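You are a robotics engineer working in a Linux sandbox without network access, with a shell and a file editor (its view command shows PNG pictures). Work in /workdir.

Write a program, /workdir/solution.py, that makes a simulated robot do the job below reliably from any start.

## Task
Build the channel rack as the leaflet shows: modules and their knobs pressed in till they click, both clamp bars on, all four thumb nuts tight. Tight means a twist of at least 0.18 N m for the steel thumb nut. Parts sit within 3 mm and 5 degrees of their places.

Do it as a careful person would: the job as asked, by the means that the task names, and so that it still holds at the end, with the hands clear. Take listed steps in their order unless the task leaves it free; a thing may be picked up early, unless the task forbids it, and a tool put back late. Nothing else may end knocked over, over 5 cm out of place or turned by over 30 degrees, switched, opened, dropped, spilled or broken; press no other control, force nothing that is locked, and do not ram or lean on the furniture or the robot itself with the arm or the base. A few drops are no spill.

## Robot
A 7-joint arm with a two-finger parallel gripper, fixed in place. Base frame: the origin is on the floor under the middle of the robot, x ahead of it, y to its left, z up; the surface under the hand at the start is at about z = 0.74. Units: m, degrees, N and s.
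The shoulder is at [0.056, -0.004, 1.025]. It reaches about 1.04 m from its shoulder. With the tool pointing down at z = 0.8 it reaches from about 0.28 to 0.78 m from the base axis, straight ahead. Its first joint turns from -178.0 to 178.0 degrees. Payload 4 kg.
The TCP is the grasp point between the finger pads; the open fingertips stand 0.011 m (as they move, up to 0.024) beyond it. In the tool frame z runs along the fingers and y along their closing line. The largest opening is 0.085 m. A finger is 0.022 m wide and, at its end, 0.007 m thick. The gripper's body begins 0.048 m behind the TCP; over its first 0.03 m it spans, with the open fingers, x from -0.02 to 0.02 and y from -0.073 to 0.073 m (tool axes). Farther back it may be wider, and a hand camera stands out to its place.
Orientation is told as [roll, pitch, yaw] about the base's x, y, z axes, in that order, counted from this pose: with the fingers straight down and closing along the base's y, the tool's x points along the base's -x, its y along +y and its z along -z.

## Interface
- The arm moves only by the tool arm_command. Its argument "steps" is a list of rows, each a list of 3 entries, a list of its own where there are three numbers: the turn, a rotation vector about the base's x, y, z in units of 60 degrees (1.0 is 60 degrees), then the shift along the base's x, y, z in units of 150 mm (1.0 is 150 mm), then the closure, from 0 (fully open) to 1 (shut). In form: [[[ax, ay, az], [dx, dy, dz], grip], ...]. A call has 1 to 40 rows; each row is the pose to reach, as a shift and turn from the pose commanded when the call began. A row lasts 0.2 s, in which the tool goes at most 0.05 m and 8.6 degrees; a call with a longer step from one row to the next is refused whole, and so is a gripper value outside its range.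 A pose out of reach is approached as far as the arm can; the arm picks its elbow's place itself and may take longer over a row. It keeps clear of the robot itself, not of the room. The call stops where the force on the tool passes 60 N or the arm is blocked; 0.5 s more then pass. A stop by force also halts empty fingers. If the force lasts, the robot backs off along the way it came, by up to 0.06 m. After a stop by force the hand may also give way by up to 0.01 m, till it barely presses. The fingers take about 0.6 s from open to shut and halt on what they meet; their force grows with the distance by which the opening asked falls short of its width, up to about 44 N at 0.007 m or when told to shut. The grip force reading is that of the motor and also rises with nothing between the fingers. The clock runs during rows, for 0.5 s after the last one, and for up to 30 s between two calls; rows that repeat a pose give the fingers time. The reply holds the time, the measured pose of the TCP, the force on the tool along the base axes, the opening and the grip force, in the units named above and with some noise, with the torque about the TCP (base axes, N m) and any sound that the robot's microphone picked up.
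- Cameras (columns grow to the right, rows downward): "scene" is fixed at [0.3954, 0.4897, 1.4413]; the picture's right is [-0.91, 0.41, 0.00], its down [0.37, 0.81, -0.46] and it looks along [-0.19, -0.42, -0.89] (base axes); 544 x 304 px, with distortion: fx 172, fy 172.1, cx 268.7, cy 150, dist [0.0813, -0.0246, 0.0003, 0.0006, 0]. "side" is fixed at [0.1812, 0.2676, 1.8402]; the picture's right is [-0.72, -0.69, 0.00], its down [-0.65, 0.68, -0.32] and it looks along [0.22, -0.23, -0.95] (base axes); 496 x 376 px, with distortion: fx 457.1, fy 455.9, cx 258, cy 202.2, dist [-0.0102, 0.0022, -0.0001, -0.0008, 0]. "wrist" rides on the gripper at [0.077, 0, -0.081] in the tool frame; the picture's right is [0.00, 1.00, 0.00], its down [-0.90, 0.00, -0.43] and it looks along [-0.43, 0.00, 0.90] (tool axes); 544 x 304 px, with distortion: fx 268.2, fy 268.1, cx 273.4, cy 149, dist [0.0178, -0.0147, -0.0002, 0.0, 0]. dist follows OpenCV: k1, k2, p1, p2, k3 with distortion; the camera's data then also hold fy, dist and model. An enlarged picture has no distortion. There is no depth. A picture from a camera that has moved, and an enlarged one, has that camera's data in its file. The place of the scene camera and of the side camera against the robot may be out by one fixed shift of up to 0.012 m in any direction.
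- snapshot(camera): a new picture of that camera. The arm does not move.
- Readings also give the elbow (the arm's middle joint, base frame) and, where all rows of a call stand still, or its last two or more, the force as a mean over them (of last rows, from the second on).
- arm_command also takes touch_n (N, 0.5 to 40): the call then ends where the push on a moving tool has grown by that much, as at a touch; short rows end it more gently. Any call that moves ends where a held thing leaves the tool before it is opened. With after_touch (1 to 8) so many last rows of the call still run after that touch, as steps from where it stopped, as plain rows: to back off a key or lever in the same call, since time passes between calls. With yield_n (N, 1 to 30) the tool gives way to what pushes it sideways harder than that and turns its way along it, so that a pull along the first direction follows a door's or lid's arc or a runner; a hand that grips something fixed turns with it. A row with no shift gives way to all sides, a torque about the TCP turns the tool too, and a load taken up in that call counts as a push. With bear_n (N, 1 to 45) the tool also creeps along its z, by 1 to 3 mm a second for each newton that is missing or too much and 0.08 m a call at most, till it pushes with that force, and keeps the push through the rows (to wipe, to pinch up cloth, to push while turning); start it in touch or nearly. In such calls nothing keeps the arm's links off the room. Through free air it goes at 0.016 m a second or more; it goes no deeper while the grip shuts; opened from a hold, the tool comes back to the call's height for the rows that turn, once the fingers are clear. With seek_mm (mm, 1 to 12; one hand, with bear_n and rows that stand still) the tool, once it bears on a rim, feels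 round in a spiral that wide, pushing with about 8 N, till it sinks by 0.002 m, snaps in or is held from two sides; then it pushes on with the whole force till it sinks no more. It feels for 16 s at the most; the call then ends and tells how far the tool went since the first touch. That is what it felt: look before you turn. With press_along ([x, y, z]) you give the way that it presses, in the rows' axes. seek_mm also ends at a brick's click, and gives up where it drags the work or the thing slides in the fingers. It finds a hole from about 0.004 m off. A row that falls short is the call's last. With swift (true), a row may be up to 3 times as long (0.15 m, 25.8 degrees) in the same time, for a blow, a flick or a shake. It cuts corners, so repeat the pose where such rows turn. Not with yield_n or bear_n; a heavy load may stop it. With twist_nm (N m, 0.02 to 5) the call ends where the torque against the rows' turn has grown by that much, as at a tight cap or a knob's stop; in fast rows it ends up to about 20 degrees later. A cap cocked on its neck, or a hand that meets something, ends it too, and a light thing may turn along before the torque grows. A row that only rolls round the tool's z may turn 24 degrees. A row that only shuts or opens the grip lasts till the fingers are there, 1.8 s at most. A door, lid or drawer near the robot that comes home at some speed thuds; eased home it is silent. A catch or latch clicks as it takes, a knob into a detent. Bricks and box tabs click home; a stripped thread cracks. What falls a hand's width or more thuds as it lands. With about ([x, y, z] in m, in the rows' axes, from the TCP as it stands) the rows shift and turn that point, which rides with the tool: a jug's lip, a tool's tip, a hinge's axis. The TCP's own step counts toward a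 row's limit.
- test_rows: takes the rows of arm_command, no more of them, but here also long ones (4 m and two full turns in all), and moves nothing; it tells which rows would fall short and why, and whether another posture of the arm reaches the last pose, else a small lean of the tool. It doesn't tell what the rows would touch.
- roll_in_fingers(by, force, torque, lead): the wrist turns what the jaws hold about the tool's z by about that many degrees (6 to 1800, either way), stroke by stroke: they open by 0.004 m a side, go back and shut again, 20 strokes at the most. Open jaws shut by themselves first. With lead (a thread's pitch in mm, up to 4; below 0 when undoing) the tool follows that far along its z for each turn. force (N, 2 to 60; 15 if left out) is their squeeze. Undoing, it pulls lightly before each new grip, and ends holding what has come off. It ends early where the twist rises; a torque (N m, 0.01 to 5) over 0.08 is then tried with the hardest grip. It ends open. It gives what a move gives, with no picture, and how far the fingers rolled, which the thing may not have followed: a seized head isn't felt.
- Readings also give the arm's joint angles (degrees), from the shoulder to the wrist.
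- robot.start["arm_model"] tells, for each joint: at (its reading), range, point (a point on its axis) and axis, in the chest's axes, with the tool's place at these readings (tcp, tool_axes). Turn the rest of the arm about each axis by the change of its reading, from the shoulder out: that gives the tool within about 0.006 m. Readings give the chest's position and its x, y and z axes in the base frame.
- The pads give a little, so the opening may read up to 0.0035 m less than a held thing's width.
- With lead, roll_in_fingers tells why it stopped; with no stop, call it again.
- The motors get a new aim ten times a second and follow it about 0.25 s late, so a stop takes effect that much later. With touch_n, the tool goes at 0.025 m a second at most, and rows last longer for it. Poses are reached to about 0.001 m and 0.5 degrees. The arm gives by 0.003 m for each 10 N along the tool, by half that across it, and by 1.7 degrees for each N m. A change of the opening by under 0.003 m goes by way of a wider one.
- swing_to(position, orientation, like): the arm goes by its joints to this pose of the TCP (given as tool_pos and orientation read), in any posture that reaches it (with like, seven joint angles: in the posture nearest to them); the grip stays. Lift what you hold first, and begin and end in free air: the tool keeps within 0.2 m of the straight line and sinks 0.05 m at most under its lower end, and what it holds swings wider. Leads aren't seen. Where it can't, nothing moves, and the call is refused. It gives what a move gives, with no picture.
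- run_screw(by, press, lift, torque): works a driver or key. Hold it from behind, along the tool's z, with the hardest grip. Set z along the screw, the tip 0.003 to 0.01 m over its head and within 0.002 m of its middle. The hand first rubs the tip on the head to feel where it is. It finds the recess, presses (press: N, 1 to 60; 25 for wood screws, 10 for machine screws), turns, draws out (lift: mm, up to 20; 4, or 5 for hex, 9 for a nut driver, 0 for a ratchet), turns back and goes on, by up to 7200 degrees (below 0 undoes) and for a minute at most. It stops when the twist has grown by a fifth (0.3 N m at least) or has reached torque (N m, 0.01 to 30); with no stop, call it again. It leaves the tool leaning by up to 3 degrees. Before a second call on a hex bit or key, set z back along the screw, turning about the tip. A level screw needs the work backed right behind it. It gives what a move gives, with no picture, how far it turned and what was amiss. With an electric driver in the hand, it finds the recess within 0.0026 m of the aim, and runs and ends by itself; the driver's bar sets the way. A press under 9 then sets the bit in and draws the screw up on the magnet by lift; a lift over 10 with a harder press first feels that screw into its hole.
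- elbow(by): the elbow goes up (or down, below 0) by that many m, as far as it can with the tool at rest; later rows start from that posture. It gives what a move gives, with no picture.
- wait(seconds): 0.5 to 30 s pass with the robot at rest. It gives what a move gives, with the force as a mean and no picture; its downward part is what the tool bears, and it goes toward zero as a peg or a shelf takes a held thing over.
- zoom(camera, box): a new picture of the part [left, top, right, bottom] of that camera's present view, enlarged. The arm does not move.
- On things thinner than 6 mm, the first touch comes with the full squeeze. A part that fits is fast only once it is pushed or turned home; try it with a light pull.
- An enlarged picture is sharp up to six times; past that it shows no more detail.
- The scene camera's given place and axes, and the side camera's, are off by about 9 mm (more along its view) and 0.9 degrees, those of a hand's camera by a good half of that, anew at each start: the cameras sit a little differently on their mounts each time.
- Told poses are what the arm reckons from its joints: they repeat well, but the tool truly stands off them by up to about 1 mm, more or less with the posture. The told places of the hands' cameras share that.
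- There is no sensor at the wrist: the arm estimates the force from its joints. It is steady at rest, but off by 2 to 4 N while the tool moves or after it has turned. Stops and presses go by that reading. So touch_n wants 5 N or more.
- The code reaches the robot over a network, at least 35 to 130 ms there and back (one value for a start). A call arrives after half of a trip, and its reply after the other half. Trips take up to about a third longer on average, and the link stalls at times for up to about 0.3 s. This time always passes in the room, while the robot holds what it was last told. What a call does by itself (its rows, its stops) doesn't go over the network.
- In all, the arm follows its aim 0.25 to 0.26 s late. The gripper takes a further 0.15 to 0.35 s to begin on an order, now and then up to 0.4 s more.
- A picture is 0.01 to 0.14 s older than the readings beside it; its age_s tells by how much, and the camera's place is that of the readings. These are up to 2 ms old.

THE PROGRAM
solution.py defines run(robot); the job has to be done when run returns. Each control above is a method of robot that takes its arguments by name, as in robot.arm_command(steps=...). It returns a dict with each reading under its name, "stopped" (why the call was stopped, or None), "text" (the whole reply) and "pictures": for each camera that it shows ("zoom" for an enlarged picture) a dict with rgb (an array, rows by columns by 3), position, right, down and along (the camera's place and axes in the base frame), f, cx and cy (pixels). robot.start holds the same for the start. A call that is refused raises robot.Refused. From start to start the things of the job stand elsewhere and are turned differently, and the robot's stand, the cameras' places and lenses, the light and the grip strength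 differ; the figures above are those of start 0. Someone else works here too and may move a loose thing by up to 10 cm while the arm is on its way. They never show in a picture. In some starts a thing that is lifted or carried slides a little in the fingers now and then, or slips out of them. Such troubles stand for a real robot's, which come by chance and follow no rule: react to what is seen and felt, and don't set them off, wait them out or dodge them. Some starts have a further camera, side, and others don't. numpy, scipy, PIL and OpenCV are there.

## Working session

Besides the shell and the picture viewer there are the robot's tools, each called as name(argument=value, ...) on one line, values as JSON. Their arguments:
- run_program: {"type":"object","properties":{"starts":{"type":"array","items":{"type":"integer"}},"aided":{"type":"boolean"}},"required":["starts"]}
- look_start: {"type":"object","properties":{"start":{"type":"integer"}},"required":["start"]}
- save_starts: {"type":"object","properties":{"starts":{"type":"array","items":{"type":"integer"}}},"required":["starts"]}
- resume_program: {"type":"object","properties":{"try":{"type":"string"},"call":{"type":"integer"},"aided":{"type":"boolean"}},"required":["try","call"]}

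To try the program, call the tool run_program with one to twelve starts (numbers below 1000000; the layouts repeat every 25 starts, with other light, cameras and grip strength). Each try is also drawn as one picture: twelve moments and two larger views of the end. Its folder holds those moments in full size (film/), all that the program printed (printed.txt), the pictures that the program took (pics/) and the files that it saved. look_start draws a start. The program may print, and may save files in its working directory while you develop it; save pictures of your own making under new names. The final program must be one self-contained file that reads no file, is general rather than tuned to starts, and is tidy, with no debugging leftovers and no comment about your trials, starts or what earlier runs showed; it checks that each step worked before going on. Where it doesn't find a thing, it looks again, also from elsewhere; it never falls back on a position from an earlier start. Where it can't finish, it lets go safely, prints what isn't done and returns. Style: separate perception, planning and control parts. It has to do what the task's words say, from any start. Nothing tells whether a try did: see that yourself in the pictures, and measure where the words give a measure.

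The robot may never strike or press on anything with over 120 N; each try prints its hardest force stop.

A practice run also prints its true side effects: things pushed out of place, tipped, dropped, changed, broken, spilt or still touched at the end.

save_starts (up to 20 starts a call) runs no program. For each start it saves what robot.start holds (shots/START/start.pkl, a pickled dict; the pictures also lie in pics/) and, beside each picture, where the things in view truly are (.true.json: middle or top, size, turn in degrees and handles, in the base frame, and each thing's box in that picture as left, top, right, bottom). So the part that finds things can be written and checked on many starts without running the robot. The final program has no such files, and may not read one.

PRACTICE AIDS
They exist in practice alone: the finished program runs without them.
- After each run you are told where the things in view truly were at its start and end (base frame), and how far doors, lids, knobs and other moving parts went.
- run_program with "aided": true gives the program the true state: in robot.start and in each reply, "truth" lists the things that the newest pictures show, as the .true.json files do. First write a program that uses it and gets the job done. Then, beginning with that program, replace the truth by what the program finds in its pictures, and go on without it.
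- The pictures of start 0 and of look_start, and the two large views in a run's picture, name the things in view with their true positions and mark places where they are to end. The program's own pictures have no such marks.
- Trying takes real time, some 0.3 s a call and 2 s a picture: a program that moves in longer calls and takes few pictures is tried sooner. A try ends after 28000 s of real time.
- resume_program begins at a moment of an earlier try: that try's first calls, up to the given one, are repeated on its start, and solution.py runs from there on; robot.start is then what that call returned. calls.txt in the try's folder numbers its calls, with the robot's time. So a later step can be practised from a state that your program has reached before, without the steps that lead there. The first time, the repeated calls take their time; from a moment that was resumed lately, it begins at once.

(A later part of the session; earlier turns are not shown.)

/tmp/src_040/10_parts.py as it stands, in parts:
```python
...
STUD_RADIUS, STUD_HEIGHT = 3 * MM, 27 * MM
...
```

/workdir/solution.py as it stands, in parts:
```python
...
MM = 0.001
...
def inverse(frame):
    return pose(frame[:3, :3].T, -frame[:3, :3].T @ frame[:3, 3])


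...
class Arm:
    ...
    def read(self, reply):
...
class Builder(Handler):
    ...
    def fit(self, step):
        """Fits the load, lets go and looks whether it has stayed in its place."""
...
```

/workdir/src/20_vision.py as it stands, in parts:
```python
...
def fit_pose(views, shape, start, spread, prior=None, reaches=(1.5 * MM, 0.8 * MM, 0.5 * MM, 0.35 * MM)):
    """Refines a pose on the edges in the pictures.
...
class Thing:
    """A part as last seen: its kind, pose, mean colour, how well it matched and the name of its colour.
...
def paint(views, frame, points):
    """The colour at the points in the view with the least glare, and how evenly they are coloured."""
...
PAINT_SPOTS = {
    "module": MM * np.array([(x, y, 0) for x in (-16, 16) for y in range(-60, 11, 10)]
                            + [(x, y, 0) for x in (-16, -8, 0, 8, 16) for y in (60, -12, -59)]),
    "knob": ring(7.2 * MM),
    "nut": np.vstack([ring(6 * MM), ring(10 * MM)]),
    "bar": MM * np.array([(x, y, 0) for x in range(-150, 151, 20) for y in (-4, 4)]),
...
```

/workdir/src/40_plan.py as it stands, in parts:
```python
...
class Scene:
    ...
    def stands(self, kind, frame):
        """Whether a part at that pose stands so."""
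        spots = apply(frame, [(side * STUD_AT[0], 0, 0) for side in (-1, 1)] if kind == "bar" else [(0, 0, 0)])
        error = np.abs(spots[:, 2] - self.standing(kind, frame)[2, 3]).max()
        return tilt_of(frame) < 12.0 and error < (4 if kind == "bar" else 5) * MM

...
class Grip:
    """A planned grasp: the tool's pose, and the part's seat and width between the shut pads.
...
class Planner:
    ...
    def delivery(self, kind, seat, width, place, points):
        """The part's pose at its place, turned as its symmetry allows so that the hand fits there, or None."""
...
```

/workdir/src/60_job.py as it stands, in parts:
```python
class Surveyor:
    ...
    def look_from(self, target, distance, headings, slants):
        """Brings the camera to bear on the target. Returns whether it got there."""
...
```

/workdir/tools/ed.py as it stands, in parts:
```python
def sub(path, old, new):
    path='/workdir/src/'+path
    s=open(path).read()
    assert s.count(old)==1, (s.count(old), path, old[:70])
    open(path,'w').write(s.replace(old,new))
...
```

```bash
cd /workdir; cat src/50_arm.py src/60_job.py
```

```text
# ======================================================================================
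# Control
# ======================================================================================


class Trouble(Exception):
    """A step did not come out as planned; the caller looks again and retries."""


class Mislaid(Trouble):
    """A part does not lie as it was thought to."""

    def __init__(self, message, thing):
        super().__init__(message)
        self.thing = thing


class Impasse(Exception):
    """The job can't be taken any further."""


class Arm:
    """Moves the tool to poses in the frame that the hand camera measures in."""

    STRAIGHT_DOWN = np.diag([-1.0, 1.0, -1.0])
    MOST_ROWS, ROLL_STEP = 40, 22.0
    GIVE = 0.42 * MM  # how far the commanded pose runs ahead for each newton of push

    def __init__(self, robot):
        self.robot = robot
        self.kinematics = Kinematics(robot.start)
        self.closure = 0.0
        self.bias = np.zeros(3)
        self.sounds = ""
        self.read(robot.start)
        self.commanded = self.told.copy()

    def read(self, reply):
        rotation = Rotation.from_euler("xyz", reply["orientation"], degrees=True).as_matrix()
        self.told = pose(rotation @ self.STRAIGHT_DOWN, reply["tool_pos"])
        self.force = np.array(reply.get("mean force", reply["wrist_force"]), float)
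        self.opening = float(reply["gripper_width"])
        self.joints = np.array(reply["joint angles"], float)
        self.stopped = reply["stopped"]
        self.text = reply["text"]
        self.sounds += " " + str(reply.get("heard", ""))

    @property
    def pose(self):
        return shift(*-self.bias) @ self.told

    @property
    def aim(self):
        return shift(*-self.bias) @ self.commanded

    def follow(self, poses, **options):
        """Runs one row for each pose. Returns whether all of them ran."""
        while poses:
            told = [shift(*self.bias) @ tool for tool in poses[:self.MOST_ROWS]]
            told = told[:1] + list(itertools.takewhile(lambda tool: angle_between(self.commanded, tool) < 172.0, told[1:]))
            poses = poses[len(told):]
            turns = Rotation.from_matrix([tool[:3, :3] @ self.commanded[:3, :3].T for tool in told])
            rows = [[(rotation / 60).tolist(), ((tool[:3, 3] - self.commanded[:3, 3]) / 0.15).tolist(), self.closure]
                    for tool, rotation in zip(told, turns.as_rotvec(degrees=True))]
            try:
                self.read(self.robot.arm_command(steps=rows, **options))
            except self.robot.Refused as refusal:
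                raise Trouble(f"the move was refused ({refusal})") from refusal
            if self.stopped or "out of reach" in self.text:
                self.commanded = self.nearest_on(self.commanded, told[-1])
                return False
            self.commanded = told[-1]
            if "bear_n" in options:
                self.commanded = raised(self.told, -self.GIVE * options["bear_n"])
        return True

    def settle(self):
        """In free air: takes the measured pose for the commanded one if the two have come apart."""
        self.commanded = self.nearest_on(self.commanded, self.commanded)

    def nearest_on(self, start, end):
        """Where the commanded pose is left when the tool halts on its way along a line."""
        way = unit(end[:3, 3] - start[:3, 3])
        spot = pose(end[:3, :3], end[:3, 3] + way * ((self.told[:3, 3] - end[:3, 3]) @ way))
        close = np.linalg.norm(spot[:3, 3] - self.told[:3, 3]) < 1.5 * MM and angle_between(spot, self.told) < 1.0
        return spot if close else self.told.copy()

    def move(self, goal, speed=0.12, spin=25.0, **options):
        return self.follow(straight(self.aim, goal, speed, spin), **options)

    def feel(self, goal, force, speed=0.025):
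        """Goes toward the goal till the tool meets that force. Returns how far above the goal it ended."""
        count = max(1, int(np.ceil(np.linalg.norm(goal[:3, 3] - self.aim[:3, 3]) / (speed * ROW_SECONDS))))
        self.follow(between(self.aim, goal, np.arange(1, count + 1) / count) + [goal], touch_n=force)
        return self.pose[2, 3] - goal[2, 3]

    def hold(self, rows, **options):
        return self.follow([self.aim] * rows, **options)

    def seek(self, radius, force):
        """Bears down and feels round for a hole, then lets the push go."""
        self.hold(2, bear_n=force, seek_mm=radius / MM, press_along=[0.0, 0.0, -1.0])
        self.move(self.pose)

    def roll(self, goal, **options):
        """Sets the tool on the goal's axis, then rolls it round that axis to the goal."""
        angle = wrap(yaw_of(goal) - yaw_of(self.aim))
        count = int(np.ceil(abs(angle) / self.ROLL_STEP))
        return self.follow([goal @ turn("z", rest) for rest in np.linspace(angle, 0.0, count + 1)], **options)

    def prepare_opening(self, width):
        """Sets the opening that the fingers take during the next move."""
        self.closure = float(np.clip(1.0 - width / FULL_OPENING, 0.0, 1.0))

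    def set_opening(self, width):
        self.prepare_opening(width)
        self.hold(2)

    def swing(self, target, joints):
        """Goes by the joints to the target, in the given posture."""
        goal = shift(*self.bias) @ target
        angles = Rotation.from_matrix(goal[:3, :3] @ self.STRAIGHT_DOWN).as_euler("xyz", degrees=True)
        try:
            self.read(self.robot.swing_to(position=goal[:3, 3].tolist(), orientation=angles.tolist(),
                                          like=joints.tolist()))
        except self.robot.Refused:
            return False
        arrived = not self.stopped and np.linalg.norm(self.told[:3, 3] - goal[:3, 3]) < 3 * MM
        self.commanded = goal if arrived else self.told.copy()
        return arrived

    def lift_elbow(self):
        """Undoes the sideways drift of the elbow that turning moves bring about."""
        self.read(self.robot.elbow(by=0.3))


class HandCamera:
    """Takes enlarged, undistorted pictures with the camera on the hand."""

    WHOLE, MIDDLE, HALVES = (0, 0, 544, 304), (107, 0, 437, 186), ((0, 0, 330, 186), (214, 0, 544, 186))

    def __init__(self, arm):
        self.arm = arm
        self.correction = None
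        lens = arm.robot.start["pictures"]["wrist"]
        self.f, self.centre = lens["f"], np.array([lens["cx"], lens["cy"]])
        self.size = np.array(lens["rgb"].shape[1::-1])

    def take(self, box):
        picture = self.arm.robot.zoom(camera="wrist", box=[int(round(edge)) for edge in box])["pictures"]["zoom"]
        view = View(picture, self.arm.opening, self.correction)
        self.arm.bias = self.arm.told[:3, 3] - view.tool[:3, 3]
        return view

    def frame(self, points):
        """The closest picture that holds the given points."""
        camera = self.arm.pose @ CAMERA_MOUNT @ (np.eye(4) if self.correction is None else self.correction)
        local = apply(inverse(camera), points)
        pixels = np.clip(self.centre + self.f * local[:, :2] / np.maximum(local[:, 2:], 0.02), 0, self.size)
        half = self.size / 2 * np.clip((np.ptp(pixels, axis=0) / self.size).max(), 1 / 6, 1.0)
        middle = np.clip((pixels.min(axis=0) + pixels.max(axis=0)) / 2, half, self.size - half)
        return self.take(np.r_[middle - half, middle + half])


class Surveyor:
    """Gets about the table, looks at things and keeps the scene up to date."""

    # Place along the rack, distance, heading and slant of the views that calibrate the hand camera.
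    CALIBRATION_VIEWS = ((0.0, 0.42, 0, 0), (-0.11, 0.22, 0, -5), (0.11, 0.22, 0, -5), (0.03, 0.27, 90, -20),
                         (0.0, 0.30, 150, 10), (0.0, 0.26, -40, 20), (0.0, 0.28, -90, -15), (0.0, 0.30, -140, -25))
    # Rounds of spots in the rack's frame to look at; each later round sees the table from elsewhere.
    ROUNDS = (((0.0, 0.15), (-0.38, 0.15), (-0.38, -0.02), (-0.38, -0.19), (0.0, -0.17), (0.38, -0.19), (0.38, -0.02),
               (0.38, 0.17)),
              ((0.5, 0.25), (0.55, 0.06), (0.5, -0.12), (0.22, -0.24), (0.25, -0.08), (0.25, 0.1), (0.0, 0.08),
               (-0.25, 0.1), (-0.25, -0.08), (-0.22, -0.24), (-0.5, -0.12), (-0.55, 0.06), (-0.5, 0.25)))

    def __init__(self, robot):
        self.arm = Arm(robot)
        self.camera = HandCamera(self.arm)
        self.kinematics = self.arm.kinematics
        self.scene = self.planner = self.load = None

    def drive(self, rows):
        """Follows a route. The elbow drifts sideways while the wrist winds up, so it is lifted between the legs."""
        arm, posture = self.arm, self.kinematics.posture(rows[-1])
        winding = abs(posture[6] - arm.joints[6]) if posture is not None and abs(posture[6]) > 100.0 else 0.0
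        for leg in np.array_split(rows, 1 + int(winding / 50.0)):
            if not arm.follow(list(leg)):
                return False
            arm.settle()
            posture = self.kinematics.posture(arm.aim)
            if posture is not None and posture[2] == 0.0 and abs(arm.joints[2]) > 20.0:
                abs(arm.joints[2]) > 45 and note("elbow", arm.joints)
                arm.lift_elbow()
        return True

    def travel(self, goal):
        """Goes to the goal clear of everything. If the arm winds itself up on the way, it unwinds and goes on."""
        arm = self.arm
        for last in (False, True):
            rows = self.planner.route(arm.aim, arm.joints[6], goal, arm.opening, self.load)
            if rows is not None and self.drive(rows):
                if last or self.kinematics.plain(arm.joints):
                    return
            elif rows is not None and arm.stopped:
                if self.load is None or self.holding():
                    self.planner.cruise = min(self.planner.cruise + 0.04, 0.2)
                raise Trouble("the arm stopped on its way")
            if not last:
                self.unwind(goal)
        raise Trouble("the arm can't get there")

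    def unwind(self, goal):
        """Rises clear of the table and takes the arm's plainest posture on the goal's side."""
        note("UNWIND", self.arm.joints)
        arm, recess = self.arm, self.planner.recess(goal)
        posture = self.kinematics.posture(recess)
        arm.move(self.kinematics.drawn_in(raised(arm.aim, max(self.scene.table + 0.24 - arm.aim[2, 3], 0.0))))
        if not arm.swing(recess, posture):
            for joints in self.planner.stages(arm.joints, posture, arm.opening, self.load):
                if not arm.swing(self.kinematics.forward(joints)[0], joints):
                    break
                note("stage", joints, arm.joints)

    def holding(self):
        return self.load is not None and abs(self.arm.opening - self.load.width) < 5 * MM

    def look_from(self, target, distance, headings, slants):
        """Brings the camera to bear on the target. Returns whether it got there."""
        tool = self.planner.view(target, distance, headings, slants, self.arm.opening)
        if tool is not None:
            with contextlib.suppress(Trouble):
                self.travel(tool)
                return True
        return False

    def look_for_rack(self, near):
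        """Looks down on a pose from high above anything on the table and fits the rack to the picture."""
        arm, free = self.arm, Planner(self.kinematics, None)
        tool = self.kinematics.drawn_in(viewing_pose(near[:3, 3], 0.5, yaw_of(near) + 90.0, 0.0))
        above = raised(arm.aim, tool[2, 3] - arm.aim[2, 3])
        rows = straight(arm.aim, above, free.SPEED, free.SPIN) + free.arc(above, tool, arm.joints[6], 1.0)
        arm.follow(spaced(arm.aim, [self.kinematics.drawn_in(row) for row in rows]))
        return find_rack(self.camera.take(HandCamera.WHOLE), rack_outline(), near)

    def find_rack(self):
        """Sweeps the table in front of the robot; what looks like the rack is looked at once more, squarely."""
        for azimuth in (-20.0, 10.0, -50.0, 40.0, -80.0):
            column = upright((*self.kinematics.column, TABLE_HEIGHT + RACK[2]), azimuth)
            fit = self.look_for_rack(column @ upright((0.52, 0.0, 0.0), -90.0))
            if fit.support > 0.5:
                fit = self.look_for_rack(upright((*fit.pose[:2, 3], column[2, 3]), yaw_of(fit.pose)))
            note("rack?", fit.support, fit.seen, pv(fit.pose))
            if fit.support > 0.68 and fit.seen > 0.7:
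                self.scene = Scene(upright((*fit.pose[:2, 3], column[2, 3]), yaw_of(fit.pose)))
                self.planner = Planner(self.kinematics, self.scene)
                return
        raise Trouble("the rack is not in sight")

    def calibrate(self):
        """Measures the rack from all round, which also shows how the camera sits on the hand."""
        views, fits = [], []
        for x, distance, heading, slant in self.CALIBRATION_VIEWS:
            rack, back = self.scene.rack, self.scene.back
            if not self.look_from(apply(rack, (x, 0, 0)), distance, (back + heading, back + 0.8 * heading),
                                  (slant, slant / 2, 0, 10, -10, -20, 20)):
                continue
            view = self.camera.frame(apply(rack, corners((-0.2, -0.1, 0), (0.2, 0.1, 0))))
            _, start = search([view], rack_outline(), rack, 25 * MM, np.arange(-3.0, 3.1))[0]
            fit = fit_pose([view], rack_outline(), start, (20, 20, 10, 1.5, 1.5, 3),
                           reaches=np.array([3, 2, 1.5, 0.8, 0.5, 0.35]) * MM)
            if fit.support > 0.7:
                views.append(view)
                fits.append(fit)
                if len(fits) == 1:
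                    self.scene.rack = upright(fit.pose[:3, 3], yaw_of(fit.pose))
        if len(fits) < 4:
            raise Trouble("too few good views of the rack")
        self.camera.correction, self.scene.rack = calibrate_hand_camera(views, fits)
        note("calibrated", len(fits))

    def look_round(self, spots):
        """Pictures of the given spots."""
        scene, views = self.scene, []
        for x, y in spots:
            target = apply(scene.rack, (x, y, -0.05))
            azimuth = self.kinematics.azimuth(target)
            headings = (scene.back, scene.back + wrap(azimuth - scene.back) / 2, azimuth)
            if self.look_from(target, 0.45, headings, (0, 10, -10, 20, -20, 30, -30, 40)):
                views += [self.camera.take(box) for box in HandCamera.HALVES]
        return views

    def without_known(self, view, kind):
        """The view with what could be mistaken for a part of that kind masked: known parts and the leaflet's pictures."""
        view, scene = view.copy(), self.scene
        others = scene.loose + [thing for thing in scene.fitted.values() if thing.kind != "module"]
        for thing in others:
            for hull in SOLIDS[thing.kind].hulls if kind != "module" or thing.kind == "module" else ():
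                view.cover_hull(apply(thing.pose, hull.points + 1.5 * MM * np.sign(hull.points - hull.points.mean(axis=0))))
< truncated lines 300-344 >
...0, 14.1, 0.5))
        else:
            found = [replace(thing, pose=scene.standing(kind, thing.pose)) for thing in find_things(kind, views, scene.table)]
        found = [thing for thing in found
                 if all(apart(thing.pose, known.pose) > 15 * MM for known in scene.loose if known.kind == kind)]
        if any(wanted):
            if "orange" in wanted and all(colour_cost(thing.rgb, "orange") > 8.0 for thing in found):
                for thing in found:
                    self.check_colour(thing)
            found = name_colours(found, wanted)
        scene.loose += found[:len(wanted)]
        note("found", kind, len(found), "of", len(wanted))

    def take_bearings(self):
        for _ in range(3):
            try:
                self.find_rack()
                self.calibrate()
                return
            except Trouble as trouble:
                print(f"rack: {trouble}")
        raise Impasse("the rack could not be measured")

    def explore(self):
        """Finds the rack, the furniture round it and all parts."""
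        self.take_bearings()
        scene, views = self.scene, []
        for distance in (0.5, 0.43, 0.37):
            if scene.leaflet is None and self.look_from(apply(scene.rack, (0.0, 0.25, 0.05)), distance, [scene.back],
                                                        (30, 40, 20, 10)):
                scene.leaflet = find_leaflet(self.camera.take(HandCamera.WHOLE), scene.rack)
        for spots in self.ROUNDS:
            views += [self.without_rack(view) for view in self.look_round(spots)]
            scene.trays, scene.room, scene.loose = find_trays(views, scene.rack), Room(views, scene.rack), []
            for kind in BLOCKS:
                self.take_in(kind, views)
            bars = [thing.pose for thing in scene.loose if thing.kind == "bar"]
            if len(bars) == 2:
                scene.rest = upright((*(bars[0] + bars[1])[:2, 3] / 2, scene.table), yaw_of(bars[0]))
            note("survey", len(scene.trays), len(scene.loose), scene.leaflet is not None)
            if len(scene.trays) == 2 and len(scene.loose) == len(STEPS):
                return

    def examine(self, kind, guess):
        """Looks closely at a pose from several sides. Returns the part that lies there, or None."""
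        middle, views = apply(guess, SOLIDS[kind].middle), []
        azimuth, distance = self.kinematics.azimuth(middle), 0.21 + 0.4 * SOLIDS[kind].size.max()
        for heading, slant in ((80, 38), (0, 20), (0, -30), (-80, 38)):
            if self.look_from(middle, distance, azimuth + heading + np.array([0, 25, -25]), slant * np.array([1, 0.7, 0.4, 0])):
                views.append(self.without_known(self.camera.frame(extent(kind, guess, 25 * MM)), kind))
        if len(views) < 2:
            return None
        fit = measure_tumbled(kind, views, self.scene.relief(), guess)
        note("examined", kind, len(views), f"- sup {fit.support:.2f} seen {fit.seen:.1f}", pv(fit.pose).round(), round(tilt_of(fit.pose)))
        if fit.support < 0.5 or fit.support * fit.seen < 0.37 * max(len(views), 3):
            return None
        thing = Thing(kind, fit.pose, paint(views, fit.pose, PAINT_SPOTS[kind])[0], fit.support, fallen=not self.scene.stands(kind, fit.pose))
        if not thing.fallen and (kind != "module" or tilt_of(fit.pose) < 3.0):
            thing.pose = self.scene.standing(kind, fit.pose)
        return thing

    def find_missing(self, kind, views, middles):
        """Finds the missing parts of a kind that the views show round the given points, however they lie."""
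        scene, known = self.scene, len(self.scene.loose)
        self.take_in(kind, [self.without_rack(view) for view in views])
        for thing in scene.loose[known:]:
            scene.loose.remove(thing)
            seen = self.examine(kind, thing.pose)
            scene.loose.append(replace(seen, colour=thing.colour) if seen and seen.fallen else thing)
        if not scene.unaccounted(kind):
            return
        views, relief = [self.without_known(view, kind) for view in views], scene.relief()
        guesses = []
        for middle in middles:
            near = [view for view in views if len(view.colours(shift(*middle), ring(0.08))) > 5]
            guesses += find_tumbled(near, SOLIDS[kind], relief, middle, 0.25) if near else []
        guesses = distinct([(score, frame @ shift(*SOLIDS[kind].middle)) for score, frame in guesses], 35 * MM)
        note("guesses", [(round(score, 2), pv(frame)[:3].round(), round(tilt_of(frame))) for score, frame in guesses[:5]])
        for score, frame in guesses[:5]:
            wanted = scene.unaccounted(kind)
            seen = self.examine(kind, frame @ shift(*-SOLIDS[kind].middle)) if wanted and score > 0.24 else None
            if seen and (seen.fallen or not any(wanted)):
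                scene.loose.append(replace(seen, colour=wanted[0]))
            elif seen:
                scene.loose += name_colours([seen], wanted)

    def find_again(self, thing):
        """Looks for a part round the spot where it was last known to be."""
        self.scene.loose.remove(thing)
        target = np.r_[thing.pose[:2, 3], self.scene.table + HEIGHT[thing.kind]]
        azimuth, views = self.kinematics.azimuth(target), []
        for distance, turns in ((0.36, (70, 45, 20)), (0.33, (0, 30, -30)), (0.36, (-70, -45, -20))):
            if self.look_from(target, distance, azimuth + np.array(turns), (10, 20, 0, -10, 30, 40)):
                views += [self.camera.take(box) for box in (HandCamera.WHOLE, HandCamera.MIDDLE)]
        if views:
            self.find_missing(thing.kind, views, [target])

    def locate(self, step):
        """The loose part for a step. If none is known, it looks over the whole table again."""
        scene, views = self.scene, []
        for spots in self.ROUNDS + (None,):
            things = [thing for thing in scene.loose if (thing.kind, thing.colour) == (step.kind, step.colour)]
            if things:
                return min(things, key=lambda thing: apart(thing.pose, scene.place(step)) + thing.fallen)
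            if spots:
                views += self.look_round(spots)
                self.find_missing(step.kind, views, apply(scene.rack, [(x, y, -RACK[2]) for x, y in spots]))
        raise Impasse("it is nowhere to be seen")


class Handler(Surveyor):
    """Picks parts up, carries them and sets them down."""

    # How far a standing part may differ from what is expected (mm and degrees), and the turns to search.
    LEEWAY = {"module": ((5, 5, 0.5, 0.7, 0.7, 4), np.arange(-6.0, 6.1, 2.0)),
              "knob": ((5, 5, 0.3, 0.01, 0.01, 0.01), (0.0,)),
              "nut": ((5, 5, 0.3, 0.01, 0.01, 0.01), (0.0,)),
              "bar": ((0.01, 5, 0.3, 0.01, 0.01, 1), (-1.0, 0.0, 1.0))}

    def look_closely(self, thing):
        """Measures a part from above it."""
        view = self.camera.frame(extent(thing.kind, thing.pose, 20 * MM))
        radius = (0.0, 3 * MM) if thing.kind == "bar" else 12 * MM
        fit = measure(outline_of(thing), view, thing.pose, radius, *self.LEEWAY[thing.kind])
        note("close look", thing, fit, thing.pose)
        if fit.support < 0.6:
            raise Mislaid("it is not where it was seen", thing)
        thing.pose = upright(fit.pose[:3, 3], yaw_of(fit.pose)) if tilt_of(fit.pose) < 3.0 else fit.pose

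    def measure_bar(self, thing):
        """Measures a bar against the rack, in one picture that shows both its holes and the studs."""
        scene = self.scene
        middle = (thing.pose[:3, 3] + scene.rack[:3, 3]) / 2
        if not self.look_from(middle, 0.27, [scene.back], (0, 10, -10, -20, 20, -30)):
            raise Trouble("there is no view of it")
        view = self.camera.frame(np.vstack([extent("bar", thing.pose, 25 * MM), apply(scene.rack, corners(*centred(RACK)))]))
        bar = measure(bar_outline, view, thing.pose, 10 * MM, (5, 5, 1, 0.01, 0.2, 2), np.arange(-2.0, 2.1, 0.5))
        rack = self.fit_rack(view)
        note("bar look", thing, bar, thing.pose)
        note("bar rack", None, rack, scene.rack)
        if bar.support < 0.7:
            raise Mislaid("it is not where it was seen", thing)
        seen = scene.rack @ inverse(rack.pose) @ bar.pose
        thing.pose = upright((*seen[:2, 3], thing.pose[2, 3]), yaw_of(seen))

    def pull_out(self, thing, place):
        """Draws a bar that lies in a gap out by its length, so that its end can be grasped."""
        arm, stops = self.arm, self.planner.pull(thing, place)
        note("pull", stops and [pv(inverse(self.scene.rack) @ stop).round() for stop in stops])
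        if stops is not None:
            arm.prepare_opening(0.0)
            self.travel(raised(stops[0], Planner.HOVER))
            arm.move(raised(stops[0], 14 * MM), speed=0.06)
            if arm.feel(raised(stops[0], -8 * MM), 8.0, speed=0.012) < 12 * MM:
                note("pressing", arm.force, pv(inverse(stops[0]) @ arm.pose))
                goal = stops[1] @ inverse(stops[0]) @ arm.aim
                arm.follow([arm.aim] * 5 + straight(arm.aim, goal, 0.015, 10.0), bear_n=8.0, press_along=[0.0, 0.0, -1.0])
                note("pulled", arm.force)
            arm.move(raised(arm.aim, Planner.HOVER), speed=0.06)

    def hover(self, thing, place):
        """Chooses a grip and brings the open fingers over it. A standing part is measured once more from there."""
        if thing.kind == "bar" and not thing.fallen:
            self.measure_bar(thing)
        for _ in range(3):
            grip, before = self.planner.tipping_grasp(thing) or self.planner.grasp(thing, place), thing.pose
            if grip is None:
                if thing.kind == "bar" and thing.fallen:
                    self.pull_out(thing, place)
                raise Mislaid("there was no way to grasp it as it lay", thing)
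            self.arm.prepare_opening(grip.width + Planner.GAP)
            with self.planner.trying(grip.tool):
                self.travel(raised(grip.tool, Planner.HOVER))
            if not thing.fallen:
                self.look_closely(thing)
            if apart(before, thing.pose) < 5 * MM:
                break
        return replace(grip, tool=thing.pose @ inverse(before) @ grip.tool)

    def pick(self, thing, place):
        """Takes the part between the fingers and lifts it. Returns the grip."""
        arm, grip = self.arm, self.hover(thing, place)
        arm.move(raised(grip.tool, (50 if thing.fallen else 26) * MM))
        with self.planner.trying(grip.tool):
            if arm.feel(grip.tool, 7.0) > 3 * MM:
                raise Mislaid("the fingers met something", thing)
            arm.set_opening(0.0)
            if arm.opening < grip.width - 3 * MM:
                raise Mislaid("the fingers missed it", thing)
            if arm.opening > grip.width + 1.2 * MM:
                raise Mislaid("the fingers caught something else", thing)
        x, _, z = apply(inverse(arm.pose), grip.tool[:3, 3])
        self.load = Load(thing, shift(x, 0.0, z) @ grip.seat, grip.width)
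        note("gripped", thing, pv(self.load.seat), arm.opening, tilt_of(grip.tool @ turn("x", 180)))
        if not arm.move(raised(arm.aim, 25 * MM), speed=0.06):
            raise Trouble("it did not come along")
        return grip

    def check_load(self):
        """Measures how the part sits in the fingers. Returns how far any corner of it has shifted."""
        load = self.load
        if not self.holding():
            raise Trouble("it has left the fingers")
        view = self.camera.frame(extent(load.thing.kind, self.arm.pose @ load.seat, 14 * MM))
        fit = measure_in_fingers(view, load.thing, load.seat)
        note("in hand", load.thing, fit, view.tool @ load.seat)
        if fit.support < (0.45 if load.thing.kind in ("knob", "bar") else 0.6):
            raise Trouble("it is not seen in the fingers")
        before, load.seat = load.seat, inverse(view.tool) @ fit.pose
        return np.linalg.norm(extent(load.thing.kind, before) - extent(load.thing.kind, load.seat), axis=1).max()

    def lower(self, goal, force, speed=0.025):
        """Brings the load toward the goal till it meets that force. Returns how far above the goal it ended."""
        left = self.arm.feel(goal @ inverse(self.load.seat), force, speed)
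        if not self.holding():
            raise Trouble("it has left the fingers")
        return left

    def let_go(self):
        """Opens the fingers a little and draws them away: straight up, or first backward from a part that may settle."""
        load, self.load = self.load, None
        load.thing.pose = self.arm.pose @ load.seat
        self.arm.set_opening(load.width + Planner.RELEASE)
        if load.thing.fallen:
            self.arm.move(self.arm.aim @ shift(z=-25 * MM), speed=0.04)
        self.arm.move(raised(self.arm.aim, Planner.HOVER))

    def carry_off(self, home):
        """Brings the load over a free spot where it can be taken with a better grip, or else over where it came from."""
        load, thing = self.load, self.load.thing
        place = self.planner.tipped(thing, load.seat)
        if place is not None:
            self.arm.move(raised(place, 25 * MM) @ inverse(load.seat), speed=0.06)
        elif load.trails:
            place = self.planner.swing(load)
            for frame in (thing.pose, place):
                self.arm.move(raised(frame, 0.1) @ inverse(load.seat), speed=0.06)
        else:
            place = None if thing.kind == "bar" and not thing.fallen else self.planner.resting_place(load, home)
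            place = thing.pose if place is None else place
            self.travel(raised(place, 25 * MM) @ inverse(load.seat))
        return place

    def set_down(self, home):
        """Stands the load on the table again."""
        load, thing, place = self.load, self.load.thing, self.carry_off(home)
        note("resting place", place is thing.pose, pv(inverse(self.scene.rack) @ place))
        if thing.fallen and place is thing.pose:
            self.planner.failed_grips.append(place @ inverse(load.seat))
        if not thing.fallen:
            with contextlib.suppress(Trouble):
                self.check_load()
        self.arm.move(raised(place, 12 * MM) @ inverse(self.load.seat), speed=0.05)
        self.lower(raised(place, -12 * MM), 6.0, speed=0.012)
        self.let_go()
        note("set down", thing, pv(thing.pose))
        if thing.fallen:
            self.find_again(thing)
        else:
            thing.pose = self.scene.standing(thing.kind, thing.pose)

    def back_off(self):
        """Draws the hand straight up from whatever it was doing; empty fingers open first."""
        arm = self.arm
        if not self.holding():
            arm.set_opening(min(arm.opening + Planner.RELEASE, FULL_OPENING))
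        height = self.scene.table + 0.19 - arm.aim[2, 3]
        if height > 0.0:
            arm.move(raised(arm.aim, min(height, Planner.HOVER)), speed=0.06)
```

```bash
cd /workdir; cat src/70_build.py; cat src/00_head.py
```

```text
class Builder(Handler):
    """Fits the parts to the rack, step by step, and checks each step."""

    ATTEMPTS = 14
    NUT_OPENING, SNUG_TWIST = 2 * NUT_RADIUS + 8 * MM, 0.26

    def __init__(self, robot):
        super().__init__(robot)
        self.nut_homes = {}

    def fetch(self, step):
        """Gets the step's part into the fingers, held so that it can be fitted."""
        for _ in range(5):
            if self.pick(self.locate(step), self.scene.place(step)).direct:
                return
            self.set_down(self.scene.place(step))
        raise Trouble("no grip on it suits its place")

    def sight(self, step, place):
        """Corrects a pose on the rack by what the camera sees of the rack from here."""
        scene = self.scene
        if step.kind == "knob":
            expected = scene.rack @ shift(step.x, 0.0, PLATE[2])
            view = self.mask(self.camera.frame(extent("knob", place, 25 * MM)))
            fit = measure(joined(dial_outline, plate_outline), view, expected, 3 * MM, (2, 2, 0.2, 0.1, 0.1, 0.3))
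        else:
            expected, fit = scene.rack, self.fit_rack(self.camera.take(HandCamera.WHOLE))
        note("rack", None, fit, expected)
        if fit.support < 0.5:
            raise Trouble("the rack is not where it was seen")
        seen = fit.pose @ inverse(expected) @ place
        return upright(seen[:3, 3], yaw_of(seen))

    def approach(self, step, height):
        """Holds the load above its place and measures both. Returns the part's pose when it is home."""
        load, scene = self.load, self.scene
        for _ in range(3):
            place = self.planner.delivery(step.kind, load.seat, load.width, scene.place(step), scene.obstacles(load.thing))
            if place is None:
                raise Trouble("there is no room for the hand at the rack")
            self.travel(raised(place, height) @ inverse(load.seat))
            if self.check_load() < 5 * MM:
                break
        home = self.sight(step, place)
        self.arm.sounds = ""
        return home

    def clicked(self):
        return "snap" in self.arm.sounds or "click" in self.arm.sounds

    def height_over(self, home):
        return (self.arm.pose @ self.load.seat)[2, 3] - home[2, 3]

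    def fit_module(self, step):
        """Feeds the module in with its foot swung forward, past the connector, and presses till it clicks."""
        home = self.approach(step, MODULE_HEIGHT + 22 * MM)
        self.arm.move(raised(home, 54 * MM) @ inverse(self.load.seat), speed=0.05)
        left = self.lower(raised(home, 38 * MM), 10.0)
        note("entered", left, self.arm.force)
        if left > 9 * MM:
            self.arm.seek(3 * MM, 10.0)
            note("sought", self.height_over(home))
            if self.height_over(home) > 49 * MM:
                raise Trouble("it does not enter its slot")
        tilted = home @ shift(0.0, -0.4 * MM, -17 * MM) @ turn("x", -2.2) @ shift(z=17 * MM)
        self.lower(raised(tilted, 20 * MM), 13.0)
        left = self.lower(raised(tilted, 7 * MM), 11.0)
        note("inner", left, self.arm.force)
        if left > 5 * MM:
            raise Trouble("it has caught in its slot")
        self.lower(raised(home, -8 * MM), 15.0)
        note("pressed", self.height_over(home), self.arm.sounds.strip(), self.arm.force)
        for _ in range(2):
            if not self.clicked() and self.height_over(home) < 4 * MM:
                self.lower(raised(home, -16 * MM), 14.0, speed=0.012)
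                note("pressed harder", self.height_over(home), self.arm.sounds.strip(), self.arm.force)
        if not self.clicked():
            raise Trouble("it did not click")
        return home

    def fit_knob(self, step):
        home = self.approach(step, 40 * MM)
        self.arm.move(raised(home, 14 * MM) @ inverse(self.load.seat), speed=0.04)
        self.lower(raised(home, -8 * MM), 7.0, speed=0.012)
        note("entered", self.height_over(home), self.arm.sounds.strip(), self.arm.force)
        if not self.clicked():
            self.arm.seek(2.5 * MM, 14.0)
            note("sought", self.height_over(home), self.arm.sounds.strip())
        if not self.clicked():
            raise Trouble("it did not click")
        return home

    def fit_bar(self, step):
        home = self.approach(step, 55 * MM)
        self.arm.move(raised(home, 28 * MM) @ inverse(self.load.seat), speed=0.04)
        self.lower(raised(home, -6 * MM), 7.0, speed=0.012)
        self.check_load()
        note("lowered", self.height_over(home), self.arm.force)
        if self.height_over(home) > 7 * MM:
            self.arm.seek(5 * MM, 10.0)
            self.check_load()
            note("sought", self.height_over(home))
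        if self.height_over(home) > 7 * MM:
            raise Trouble("it does not go onto the studs")
        return home

    def fit_nut(self, step):
        """Sets the nut on its stud, where it sinks as far as the start of the thread."""
        home = self.approach(step, 45 * MM)
        self.arm.move(raised(home, 17 * MM) @ inverse(self.load.seat), speed=0.04)
        self.lower(home, 6.0, speed=0.012)
        note("lowered", self.height_over(home), self.arm.force)
        if self.height_over(home) > 10.5 * MM:
            self.arm.seek(2.5 * MM, 10.0)
            note("sought", self.height_over(home))
        if not 3.5 * MM < self.height_over(home) < 10.5 * MM:
            raise Trouble("it does not go onto the stud")
        return raised(home, self.height_over(home))

    def fit(self, step):
        """Fits the load, lets go and looks whether it has stayed in its place."""
        thing = self.load.thing
        home = {"module": self.fit_module, "knob": self.fit_knob, "bar": self.fit_bar, "nut": self.fit_nut}[step.kind](step)
        self.let_go()
        view = self.camera.frame(extent(step.kind, home))
        radius = (0.0, 3 * MM) if step.kind == "bar" else 3 * MM
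        fit = measure(outline_of(thing), view, home, radius, (2, 2, 0.3, 0.1, 0.1, 0.5))
        note("seated", thing, fit, home)
        if not self.clicked() and (fit.support < 0.5 or apart(fit.pose, home) > 4 * MM):
            raise Mislaid("it has not stayed in its place", thing)
        thing.pose = home if step.kind == "nut" else self.scene.place(step)
        self.scene.loose.remove(thing)
        self.scene.fitted[step] = thing

    def gauge_nut(self, step):
        """How far a nut has still to go down its stud. The first look, before it is turned, fixes its axis."""
        nut = self.scene.fitted[step]
        self.arm.prepare_opening(self.NUT_OPENING)
        self.travel(self.planner.nut_grip(raised(nut.pose, 25 * MM), self.scene.back))
        view = self.camera.frame(extent("nut", nut.pose, 14 * MM))
        if step in self.nut_homes:
            fit = max((fit_pose([view], nut_outline, raised(self.nut_homes[step], height), (0.2, 0.2, 2, 0.01, 0.01, 0.01),
                                reaches=FINE) for height in np.arange(-1.0, 8.0) * MM), key=lambda fit: fit.support)
        else:
            fit = measure(nut_outline, view, nut.pose, 3 * MM, (3, 3, 0.01, 0.01, 0.01, 0.01))
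        note("gauged", nut, fit, nut.pose)
        if fit.support < 0.6:
            self.nut_homes.pop(step, None)
            self.scene.loose.append(self.scene.fitted.pop(step))
            raise Mislaid("it is not on its stud", nut)
        return fit.pose[2, 3] - self.nut_homes.setdefault(step, raised(fit.pose, -THREAD_TRAVEL))[2, 3]

    def grip_slips(self, tool):
        """Turns on slowly with the hardest grip. The jaws ride up over a corner only if the nut stays behind."""
        arm, openings = self.arm, []
        arm.roll(tool)
        arm.set_opening(0.0)
        for angle in np.arange(0.0, 43.0, 7.0):
            arm.roll(tool @ turn("z", angle))
            openings.append(arm.opening)
        arm.set_opening(self.NUT_OPENING)
        note("openings", np.array(openings) * 1e3)
        return np.max(openings - np.minimum.accumulate(openings)) > 0.45 * MM

    def tighten(self, step):
        """Runs the nut down, stroke by stroke, till the twist is reached and the hardest grip slips on it."""
        arm, height = self.arm, self.gauge_nut(step)
        home = self.nut_homes[step]
        sweep = self.planner.sweep(home, self.NUT_OPENING, self.scene.fitted[step])
        if sweep is None:
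            raise Trouble("there is no room to turn it")
        heading, angle = sweep
        note("sweep", wrap(heading - self.scene.back), angle)
        self.travel(self.planner.nut_grip(raised(home, height + 20 * MM), heading))
        if arm.feel(self.planner.nut_grip(raised(home, height), heading), 7.0) > 3 * MM:
            raise Trouble("the fingers met something")
        tight = False
        while not tight and height > -2.5 * THREAD_PITCH:
            tool = self.planner.nut_grip(raised(home, max(height - 0.3 * MM, 0.0)), heading)
            arm.roll(tool)
            arm.set_opening(0.0)
            if abs(arm.opening - 2 * NUT_RADIUS) > 3 * MM:
                raise Trouble("the fingers missed it")
            resisted = not arm.roll(tool @ turn("z", angle), twist_nm=self.SNUG_TWIST)
            height -= THREAD_PITCH * max(abs(wrap(heading - yaw_of(arm.aim))), 45.0) / 360.0
            arm.set_opening(self.NUT_OPENING)
            tight = resisted and self.grip_slips(tool)
        note("run down", height, tight)
        arm.move(raised(arm.aim, 30 * MM))
        if not tight or self.gauge_nut(step) > 2 * MM:
            raise Trouble("it is not tight on the bar")

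    def recover(self, step, trouble, attempt):
        """Gets back to a known state after a trouble: a part that is gone is looked for, one that is held is taken anew."""
        mislaid = trouble.thing if isinstance(trouble, Mislaid) else None
        if self.load and not self.holding():
            mislaid = self.load.thing
            mislaid.pose, self.load = self.arm.pose @ self.load.seat, None
            note("LOST", mislaid, pv(mislaid.pose), pv(inverse(self.scene.rack) @ mislaid.pose), self.arm.sounds.strip()[-20:])
        self.back_off()
        if mislaid in self.scene.loose:
            self.find_again(mislaid)
        elif self.load and (self.load.thing.fallen or attempt % 2 == 0):
            self.set_down(self.scene.place(step))

    def carry_out(self, step):
        trouble = None
        for attempt in range(self.ATTEMPTS):
            try:
                if trouble:
                    self.recover(step, trouble, attempt)
                if step not in self.scene.fitted:
                    if self.load is None:
                        self.fetch(step)
                    self.fit(step)
                if step.kind == "nut":
                    self.tighten(step)
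                return
            except Trouble as error:
                trouble = error
                print(f"{step}: {trouble}")
                note("TROUBLE", step, trouble)
        raise Impasse(f"{self.ATTEMPTS} attempts failed")

    def withdraw(self):
        """Sets down what is still held, on a free spot or else straight below, and takes the hand clear of the table."""
        arm = self.arm
        if not self.holding():
            self.load = None
        with contextlib.suppress(Trouble):
            self.back_off()
            if self.load:
                self.set_down(self.scene.rack)
        with contextlib.suppress(Trouble):
            if self.holding():
                arm.feel(raised(arm.aim, self.scene.table - arm.aim[2, 3]), 6.0)
                self.let_go()
            self.travel(self.planner.recess(self.scene.rack))


def run(robot):
    builder, left = Builder(robot), list(STEPS)
    try:
        builder.explore()
        save(builder, "survey")
        while left:
            builder.carry_out(left[0])
            save(builder, str(left[0]).replace(" ", ""))
            left.pop(0)
    except Exception as reason:
        print(f"Stopped: {reason}.")
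        note("STOPPED", traceback.format_exc())
        builder.scene and builder.scene.room and save(builder, "fail")
    if builder.scene:
        builder.withdraw()
    print("Not done: " + ", ".join(map(str, left)) + "." if left else "The rack is built.")
"""Builds the channel rack: seven modules, six knobs, two clamp bars and four thumb nuts.

The file has four parts: geometry and part drawings, perception, planning, and control.
Lengths are in metres and angles in degrees unless a name says otherwise. A pose is a 4x4 matrix.
"""
import contextlib
import copy
import functools
import itertools
from dataclasses import dataclass, replace

import cv2
import numpy as np
from scipy.optimize import least_squares, linear_sum_assignment
from scipy.spatial import ConvexHull
from scipy.spatial.transform import Rotation

# ======================================================================================
# Geometry
# ======================================================================================

MM = 0.001
UP = np.array([0.0, 0.0, 1.0])


def pose(rotation=np.eye(3), position=(0.0, 0.0, 0.0)):
    out = np.eye(4)
    out[:3, :3] = rotation
    out[:3, 3] = position
    return out


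def shift(x=0.0, y=0.0, z=0.0):
    return pose(position=(x, y, z))


def turn(axis, degrees):
    """Pose that turns about the named axis."""
    c, s = np.cos(np.radians(degrees)), np.sin(np.radians(degrees))
    i = ("xyz".index(axis) + 1) % 3
    j = (i + 1) % 3
    out = np.eye(4)
    out[i, i], out[i, j], out[j, i], out[j, j] = c, -s, s, c
    return out


def upright(position, yaw=0.0):
    return shift(*position) @ turn("z", yaw)


def inverse(frame):
    return pose(frame[:3, :3].T, -frame[:3, :3].T @ frame[:3, 3])


def apply(frame, points):
    return np.asarray(points, float) @ frame[:3, :3].T + frame[:3, 3]


def from_twist(twist):
    """Pose from a shift and a rotation vector in radians."""
    return pose(cv2.Rodrigues(np.array(twist[3:], float))[0], twist[:3])


def to_twist(frame):
    return np.r_[frame[:3, 3], Rotation.from_matrix(frame[:3, :3]).as_rotvec()]


def unit(vectors):
    return vectors / np.maximum(np.linalg.norm(vectors, axis=-1, keepdims=True), 1e-12)


def wrap(degrees):
    return (degrees + 180.0) % 360.0 - 180.0


def bearing(vector):
    return float(np.degrees(np.arctan2(vector[1], vector[0])))


def yaw_of(frame):
    return bearing(frame[:3, 0])


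def tilt_of(frame):
    return float(np.degrees(np.arccos(np.clip(frame[2, 2], -1.0, 1.0))))


def apart(a, b):
    """Horizontal distance between two poses."""
    return float(np.linalg.norm(a[:2, 3] - b[:2, 3]))


def angle_between(a, b):
    return float(np.degrees(np.linalg.norm(to_twist(inverse(a) @ b)[3:])))


def raised(frame, height):
    return shift(z=height) @ frame


def hand_pose(position, heading, lean=0.0):
    """Tool pose with the camera toward `heading` and the fingers swung that way by `lean`."""
    return upright(position, heading) @ turn("y", -lean) @ turn("x", 180.0)
```

```bash
cd /workdir; grep -n "STUD_RADIUS" src/*; grep -n "fits = \[fit_pose(near" -A2 src/20_vision.py; grep -n "yield cost + abs(roll)" -B3 -A1 src/40_plan.py; grep -n "return \[joints for a, b" -B3 -A1 src/40_plan.py; grep -n "grip.direct = not" -B3 -A1 src/40_plan.py;  grep -n "for (aside, x), lean" -B5 -A3 src/40_plan.py; grep -n "#" solution.py | grep -v "=====" | cut -c1-170
```

```text
src/10_parts.py:17:STUD_RADIUS, STUD_HEIGHT = 3 * MM, 27 * MM
433:            fits = [fit_pose(near, tray_outline, start, (2, 2, 0.5, 0.01, 0.01, 1), reaches=(1.5 * MM, MM)) for start in starts]
434-            trays.append(max(fits, key=lambda fit: fit.support).pose)
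435-    return trays
273-            tool = pinch @ turn("x", roll) @ reach
274-            if (bottom(tool, finger_blocks(width)) > floor + 0.5 * MM
275-                    and clearance(pinch @ reach, hand_blocks(width + 3 * MM), bulk, 2 * MM) > 1.0 * MM):
276:                yield cost + abs(roll) / 3 + 0.8 * (depths[0] - depth) + 0.3 * abs(x), Grip(tool, inverse(pinch @ reach) @ thing.pose, width)
277-
364-            legs = ((start, via), (via, goal))
365-            tools = [self.kinematics.forward(joints)[0] for a, b in legs for joints in np.linspace(a, b, 30)]
366-            if all(room(tool) > least and lowest(tool) > height for tool in tools):
367:                return [joints for a, b in legs for joints in np.linspace(a, b, 1 + int(np.ceil(np.abs(b - a).max() / 45)))[1:]]
368-        return []
426-            posture = self.kinematics.posture(grip.tool) if room >= 1.0 * MM and cost < least else None
427-            if posture is None:
428-                continue
429:            grip.direct = not thing.fallen and self.delivery(thing.kind, grip.seat, grip.width, place, points_there) is not None
430-            cost += 0.8 * max(30.0 - posture[5], 0.0) + (0.0 if grip.direct else 15.0)
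460-        """Tool poses in which the ends of the shut fingers rest on a lying bar, those that cover most of it first."""
461-        vertices, middle = apply(bar, SOLIDS["bar"].vertices), apply(bar, SOLIDS["bar"].middle)
462-        top = upright((*middle[:2], vertices[:, 2].max()), yaw_of(bar))
463-        edge = apply(inverse(top), vertices)[:, 1].max()
464-        touches = ((0.0, -FINGER_HALF_WIDTH), (edge, 0.0), (edge, 3 * MM), (edge, 6 * MM))
465:        for (aside, x), lean, along, heading, flip in itertools.product(touches, (0, 6, 12, 25, 35, 50), (0, 50, -50, 130, -130),
466-                                                                        (90, 270), (0, 180)):
467-            yield (top @ upright((along * MM, 0.0, 0.0), heading) @ hand_pose((-aside, 0.0, 0.0), 0.0, lean)
468-                   @ shift(-x, 0.0, -fingertip(0.0)) @ turn("z", flip))
19:# Geometry
107:# Drawings of the parts and of the hand
109:# Rack frame: middle of its top face, x along the row as read from the front, y to the back.
110:# A module's frame is the middle of its face plate, y toward the label. Knobs, bars and nuts have
111:# theirs in the middle of the top face.
225:# An outline is an array with a point and the edge's direction there in each row.
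476:# Perception
694:# ---- Finding the parts ---------------------------------------------------------------
971:# ---- Finding a part that lies any way up ---------------------------------------------
1209:# Planning
1557:SELF_RIGHTING = 26.0  # a part that is set down with no more tilt than this stands up by itself
1606:    GAP, RELEASE = 14 * MM, 9 * MM  # how much wider than a part the fingers open to take it and to let it go
1895:# Control
1920:    GIVE = 0.42 * MM  # how far the commanded pose runs ahead for each newton of push
2061:    # Place along the rack, distance, heading and slant of the views that calibrate the hand camera.
2064:    # Rounds of spots in the rack's frame to look at; each later round sees the table from elsewhere.
2340:    # How far a standing part may differ from what is expected (mm and degrees), and the turns to search.
```

```bash
cd /workdir; cp -r src /tmp/src_043pre; python3 - <<'EOF'
exec(open('/workdir/tools/ed.py').read())
sub('10_parts.py',"STUD_RADIUS, STUD_HEIGHT = 3 * MM, 27 * MM","STUD_HEIGHT = 27 * MM")
sub('20_vision.py',"""            fits = [fit_pose(near, tray_outline, start, (2, 2, 0.5, 0.01, 0.01, 1), reaches=(1.5 * MM, MM)) for start in starts]
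""","""            fits = [fit_pose(near, tray_outline, start, (2, 2, 0.5, 0.01, 0.01, 1), reaches=(1.5 * MM, MM))
                    for start in starts]
""")
sub('40_plan.py',"""                yield cost + abs(roll) / 3 + 0.8 * (depths[0] - depth) + 0.3 * abs(x), Grip(tool, inverse(pinch @ reach) @ thing.pose, width)
""","""                grip = Grip(tool, inverse(pinch @ reach) @ thing.pose, width)
                yield cost + abs(roll) / 3 + 0.8 * (depths[0] - depth) + 0.3 * abs(x), grip
""")
sub('40_plan.py',"""                return [joints for a, b in legs for joints in np.linspace(a, b, 1 + int(np.ceil(np.abs(b - a).max() / 45)))[1:]]
""","""                return [joints for a, b in legs
                        for joints in np.linspace(a, b, 1 + int(np.ceil(np.abs(b - a).max() / 45)))[1:]]
""")
sub('40_plan.py',"""            grip.direct = not thing.fallen and self.delivery(thing.kind, grip.seat, grip.width, place, points_there) is not None
""","""            grip.direct = (not thing.fallen
                           and self.delivery(thing.kind, grip.seat, grip.width, place, points_there) is not None)
""")
sub('40_plan.py',"""        for (aside, x), lean, along, heading, flip in itertools.product(touches, (0, 6, 12, 25, 35, 50), (0, 50, -50, 130, -130),
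                                                                        (90, 270), (0, 180)):
""","""        choices = itertools.product(touches, (0, 6, 12, 25, 35, 50), (0, 50, -50, 130, -130), (90, 270), (0, 180))
        for (aside, x), lean, along, heading, flip in choices:
""")
sub('60_job.py',"""            if self.look_from(middle, distance, azimuth + heading + np.array([0, 25, -25]), slant * np.array([1, 0.7, 0.4, 0])):
""","""            headings, slants = azimuth + heading + np.array([0, 25, -25]), slant * np.array([1, 0.7, 0.4, 0])
            if self.look_from(middle, distance, headings, slants):
""")
sub('60_job.py',"""        thing = Thing(kind, fit.pose, paint(views, fit.pose, PAINT_SPOTS[kind])[0], fit.support, fallen=not self.scene.stands(kind, fit.pose))
""","""        rgb = paint(views, fit.pose, PAINT_SPOTS[kind])[0]
        thing = Thing(kind, fit.pose, rgb, fit.support, fallen=not self.scene.stands(kind, fit.pose))
""")
EOF
python3 final.py; grep -n "abs(arm.joints\[2\])" solution.py; python3 -c "import solution"; sed -n 105,135p solution.py
```

```text
unused: ['_', '__call__', '__str__', 'run']
undefined: set() unused imports: []
2727 lines
2089:            if posture is not None and posture[2] == 0.0 and abs(arm.joints[2]) > 20.0:

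# ======================================================================================
# Drawings of the parts and of the hand
# ======================================================================================
# Rack frame: middle of its top face, x along the row as read from the front, y to the back.
# A module's frame is the middle of its face plate, y toward the label. Knobs, bars and nuts have
# theirs in the middle of the top face.

LEAFLET_ORDER = ("white", "red", "yellow", "blue", "orange", "purple", "green")
KNOB_COLOURS = LEAFLET_ORDER[1:]

TABLE_HEIGHT = 0.74

RACK = np.array([354.0, 144.0, 63.0]) * MM
SLOT = np.array([38.0, 102.0]) * MM
SLOT_PITCH = 42 * MM
STUD_AT = np.array([162.0, 60.0]) * MM
STUD_HEIGHT = 27 * MM
COLLAR_RADIUS, COLLAR_HEIGHT = 8 * MM, 3 * MM

PLATE = np.array([41.0, 128.0, 3.0]) * MM
MODULE_BODY = np.array([37.0, 100.0]) * MM
MODULE_HEIGHT, MODULE_CHAMFER = 53 * MM, 25 * MM
HANDLE = np.array([12.0, 24.0, 22.0]) * MM
HANDLE_Y = -34 * MM
SHAFT_Y, SHAFT_RADIUS, SHAFT_HEIGHT = 18 * MM, 3 * MM, 13 * MM
DIAL_Y, DIAL_RADIUS, DOT_RADIUS = 18.2 * MM, 14.6 * MM, 0.95 * MM
LAMP_Y, LAMP_RADIUS = 24.2 * MM, 3.9 * MM

KNOB_RADIUS, KNOB_HEIGHT = 10 * MM, 18 * MM
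KNOB_CAP_RADIUS, KNOB_FACE_RADIUS, KNOB_RIM_RADIUS, KNOB_FOOT_RADIUS = 5 * MM, 8.5 * MM, 9.45 * MM, 10.45 * MM
```

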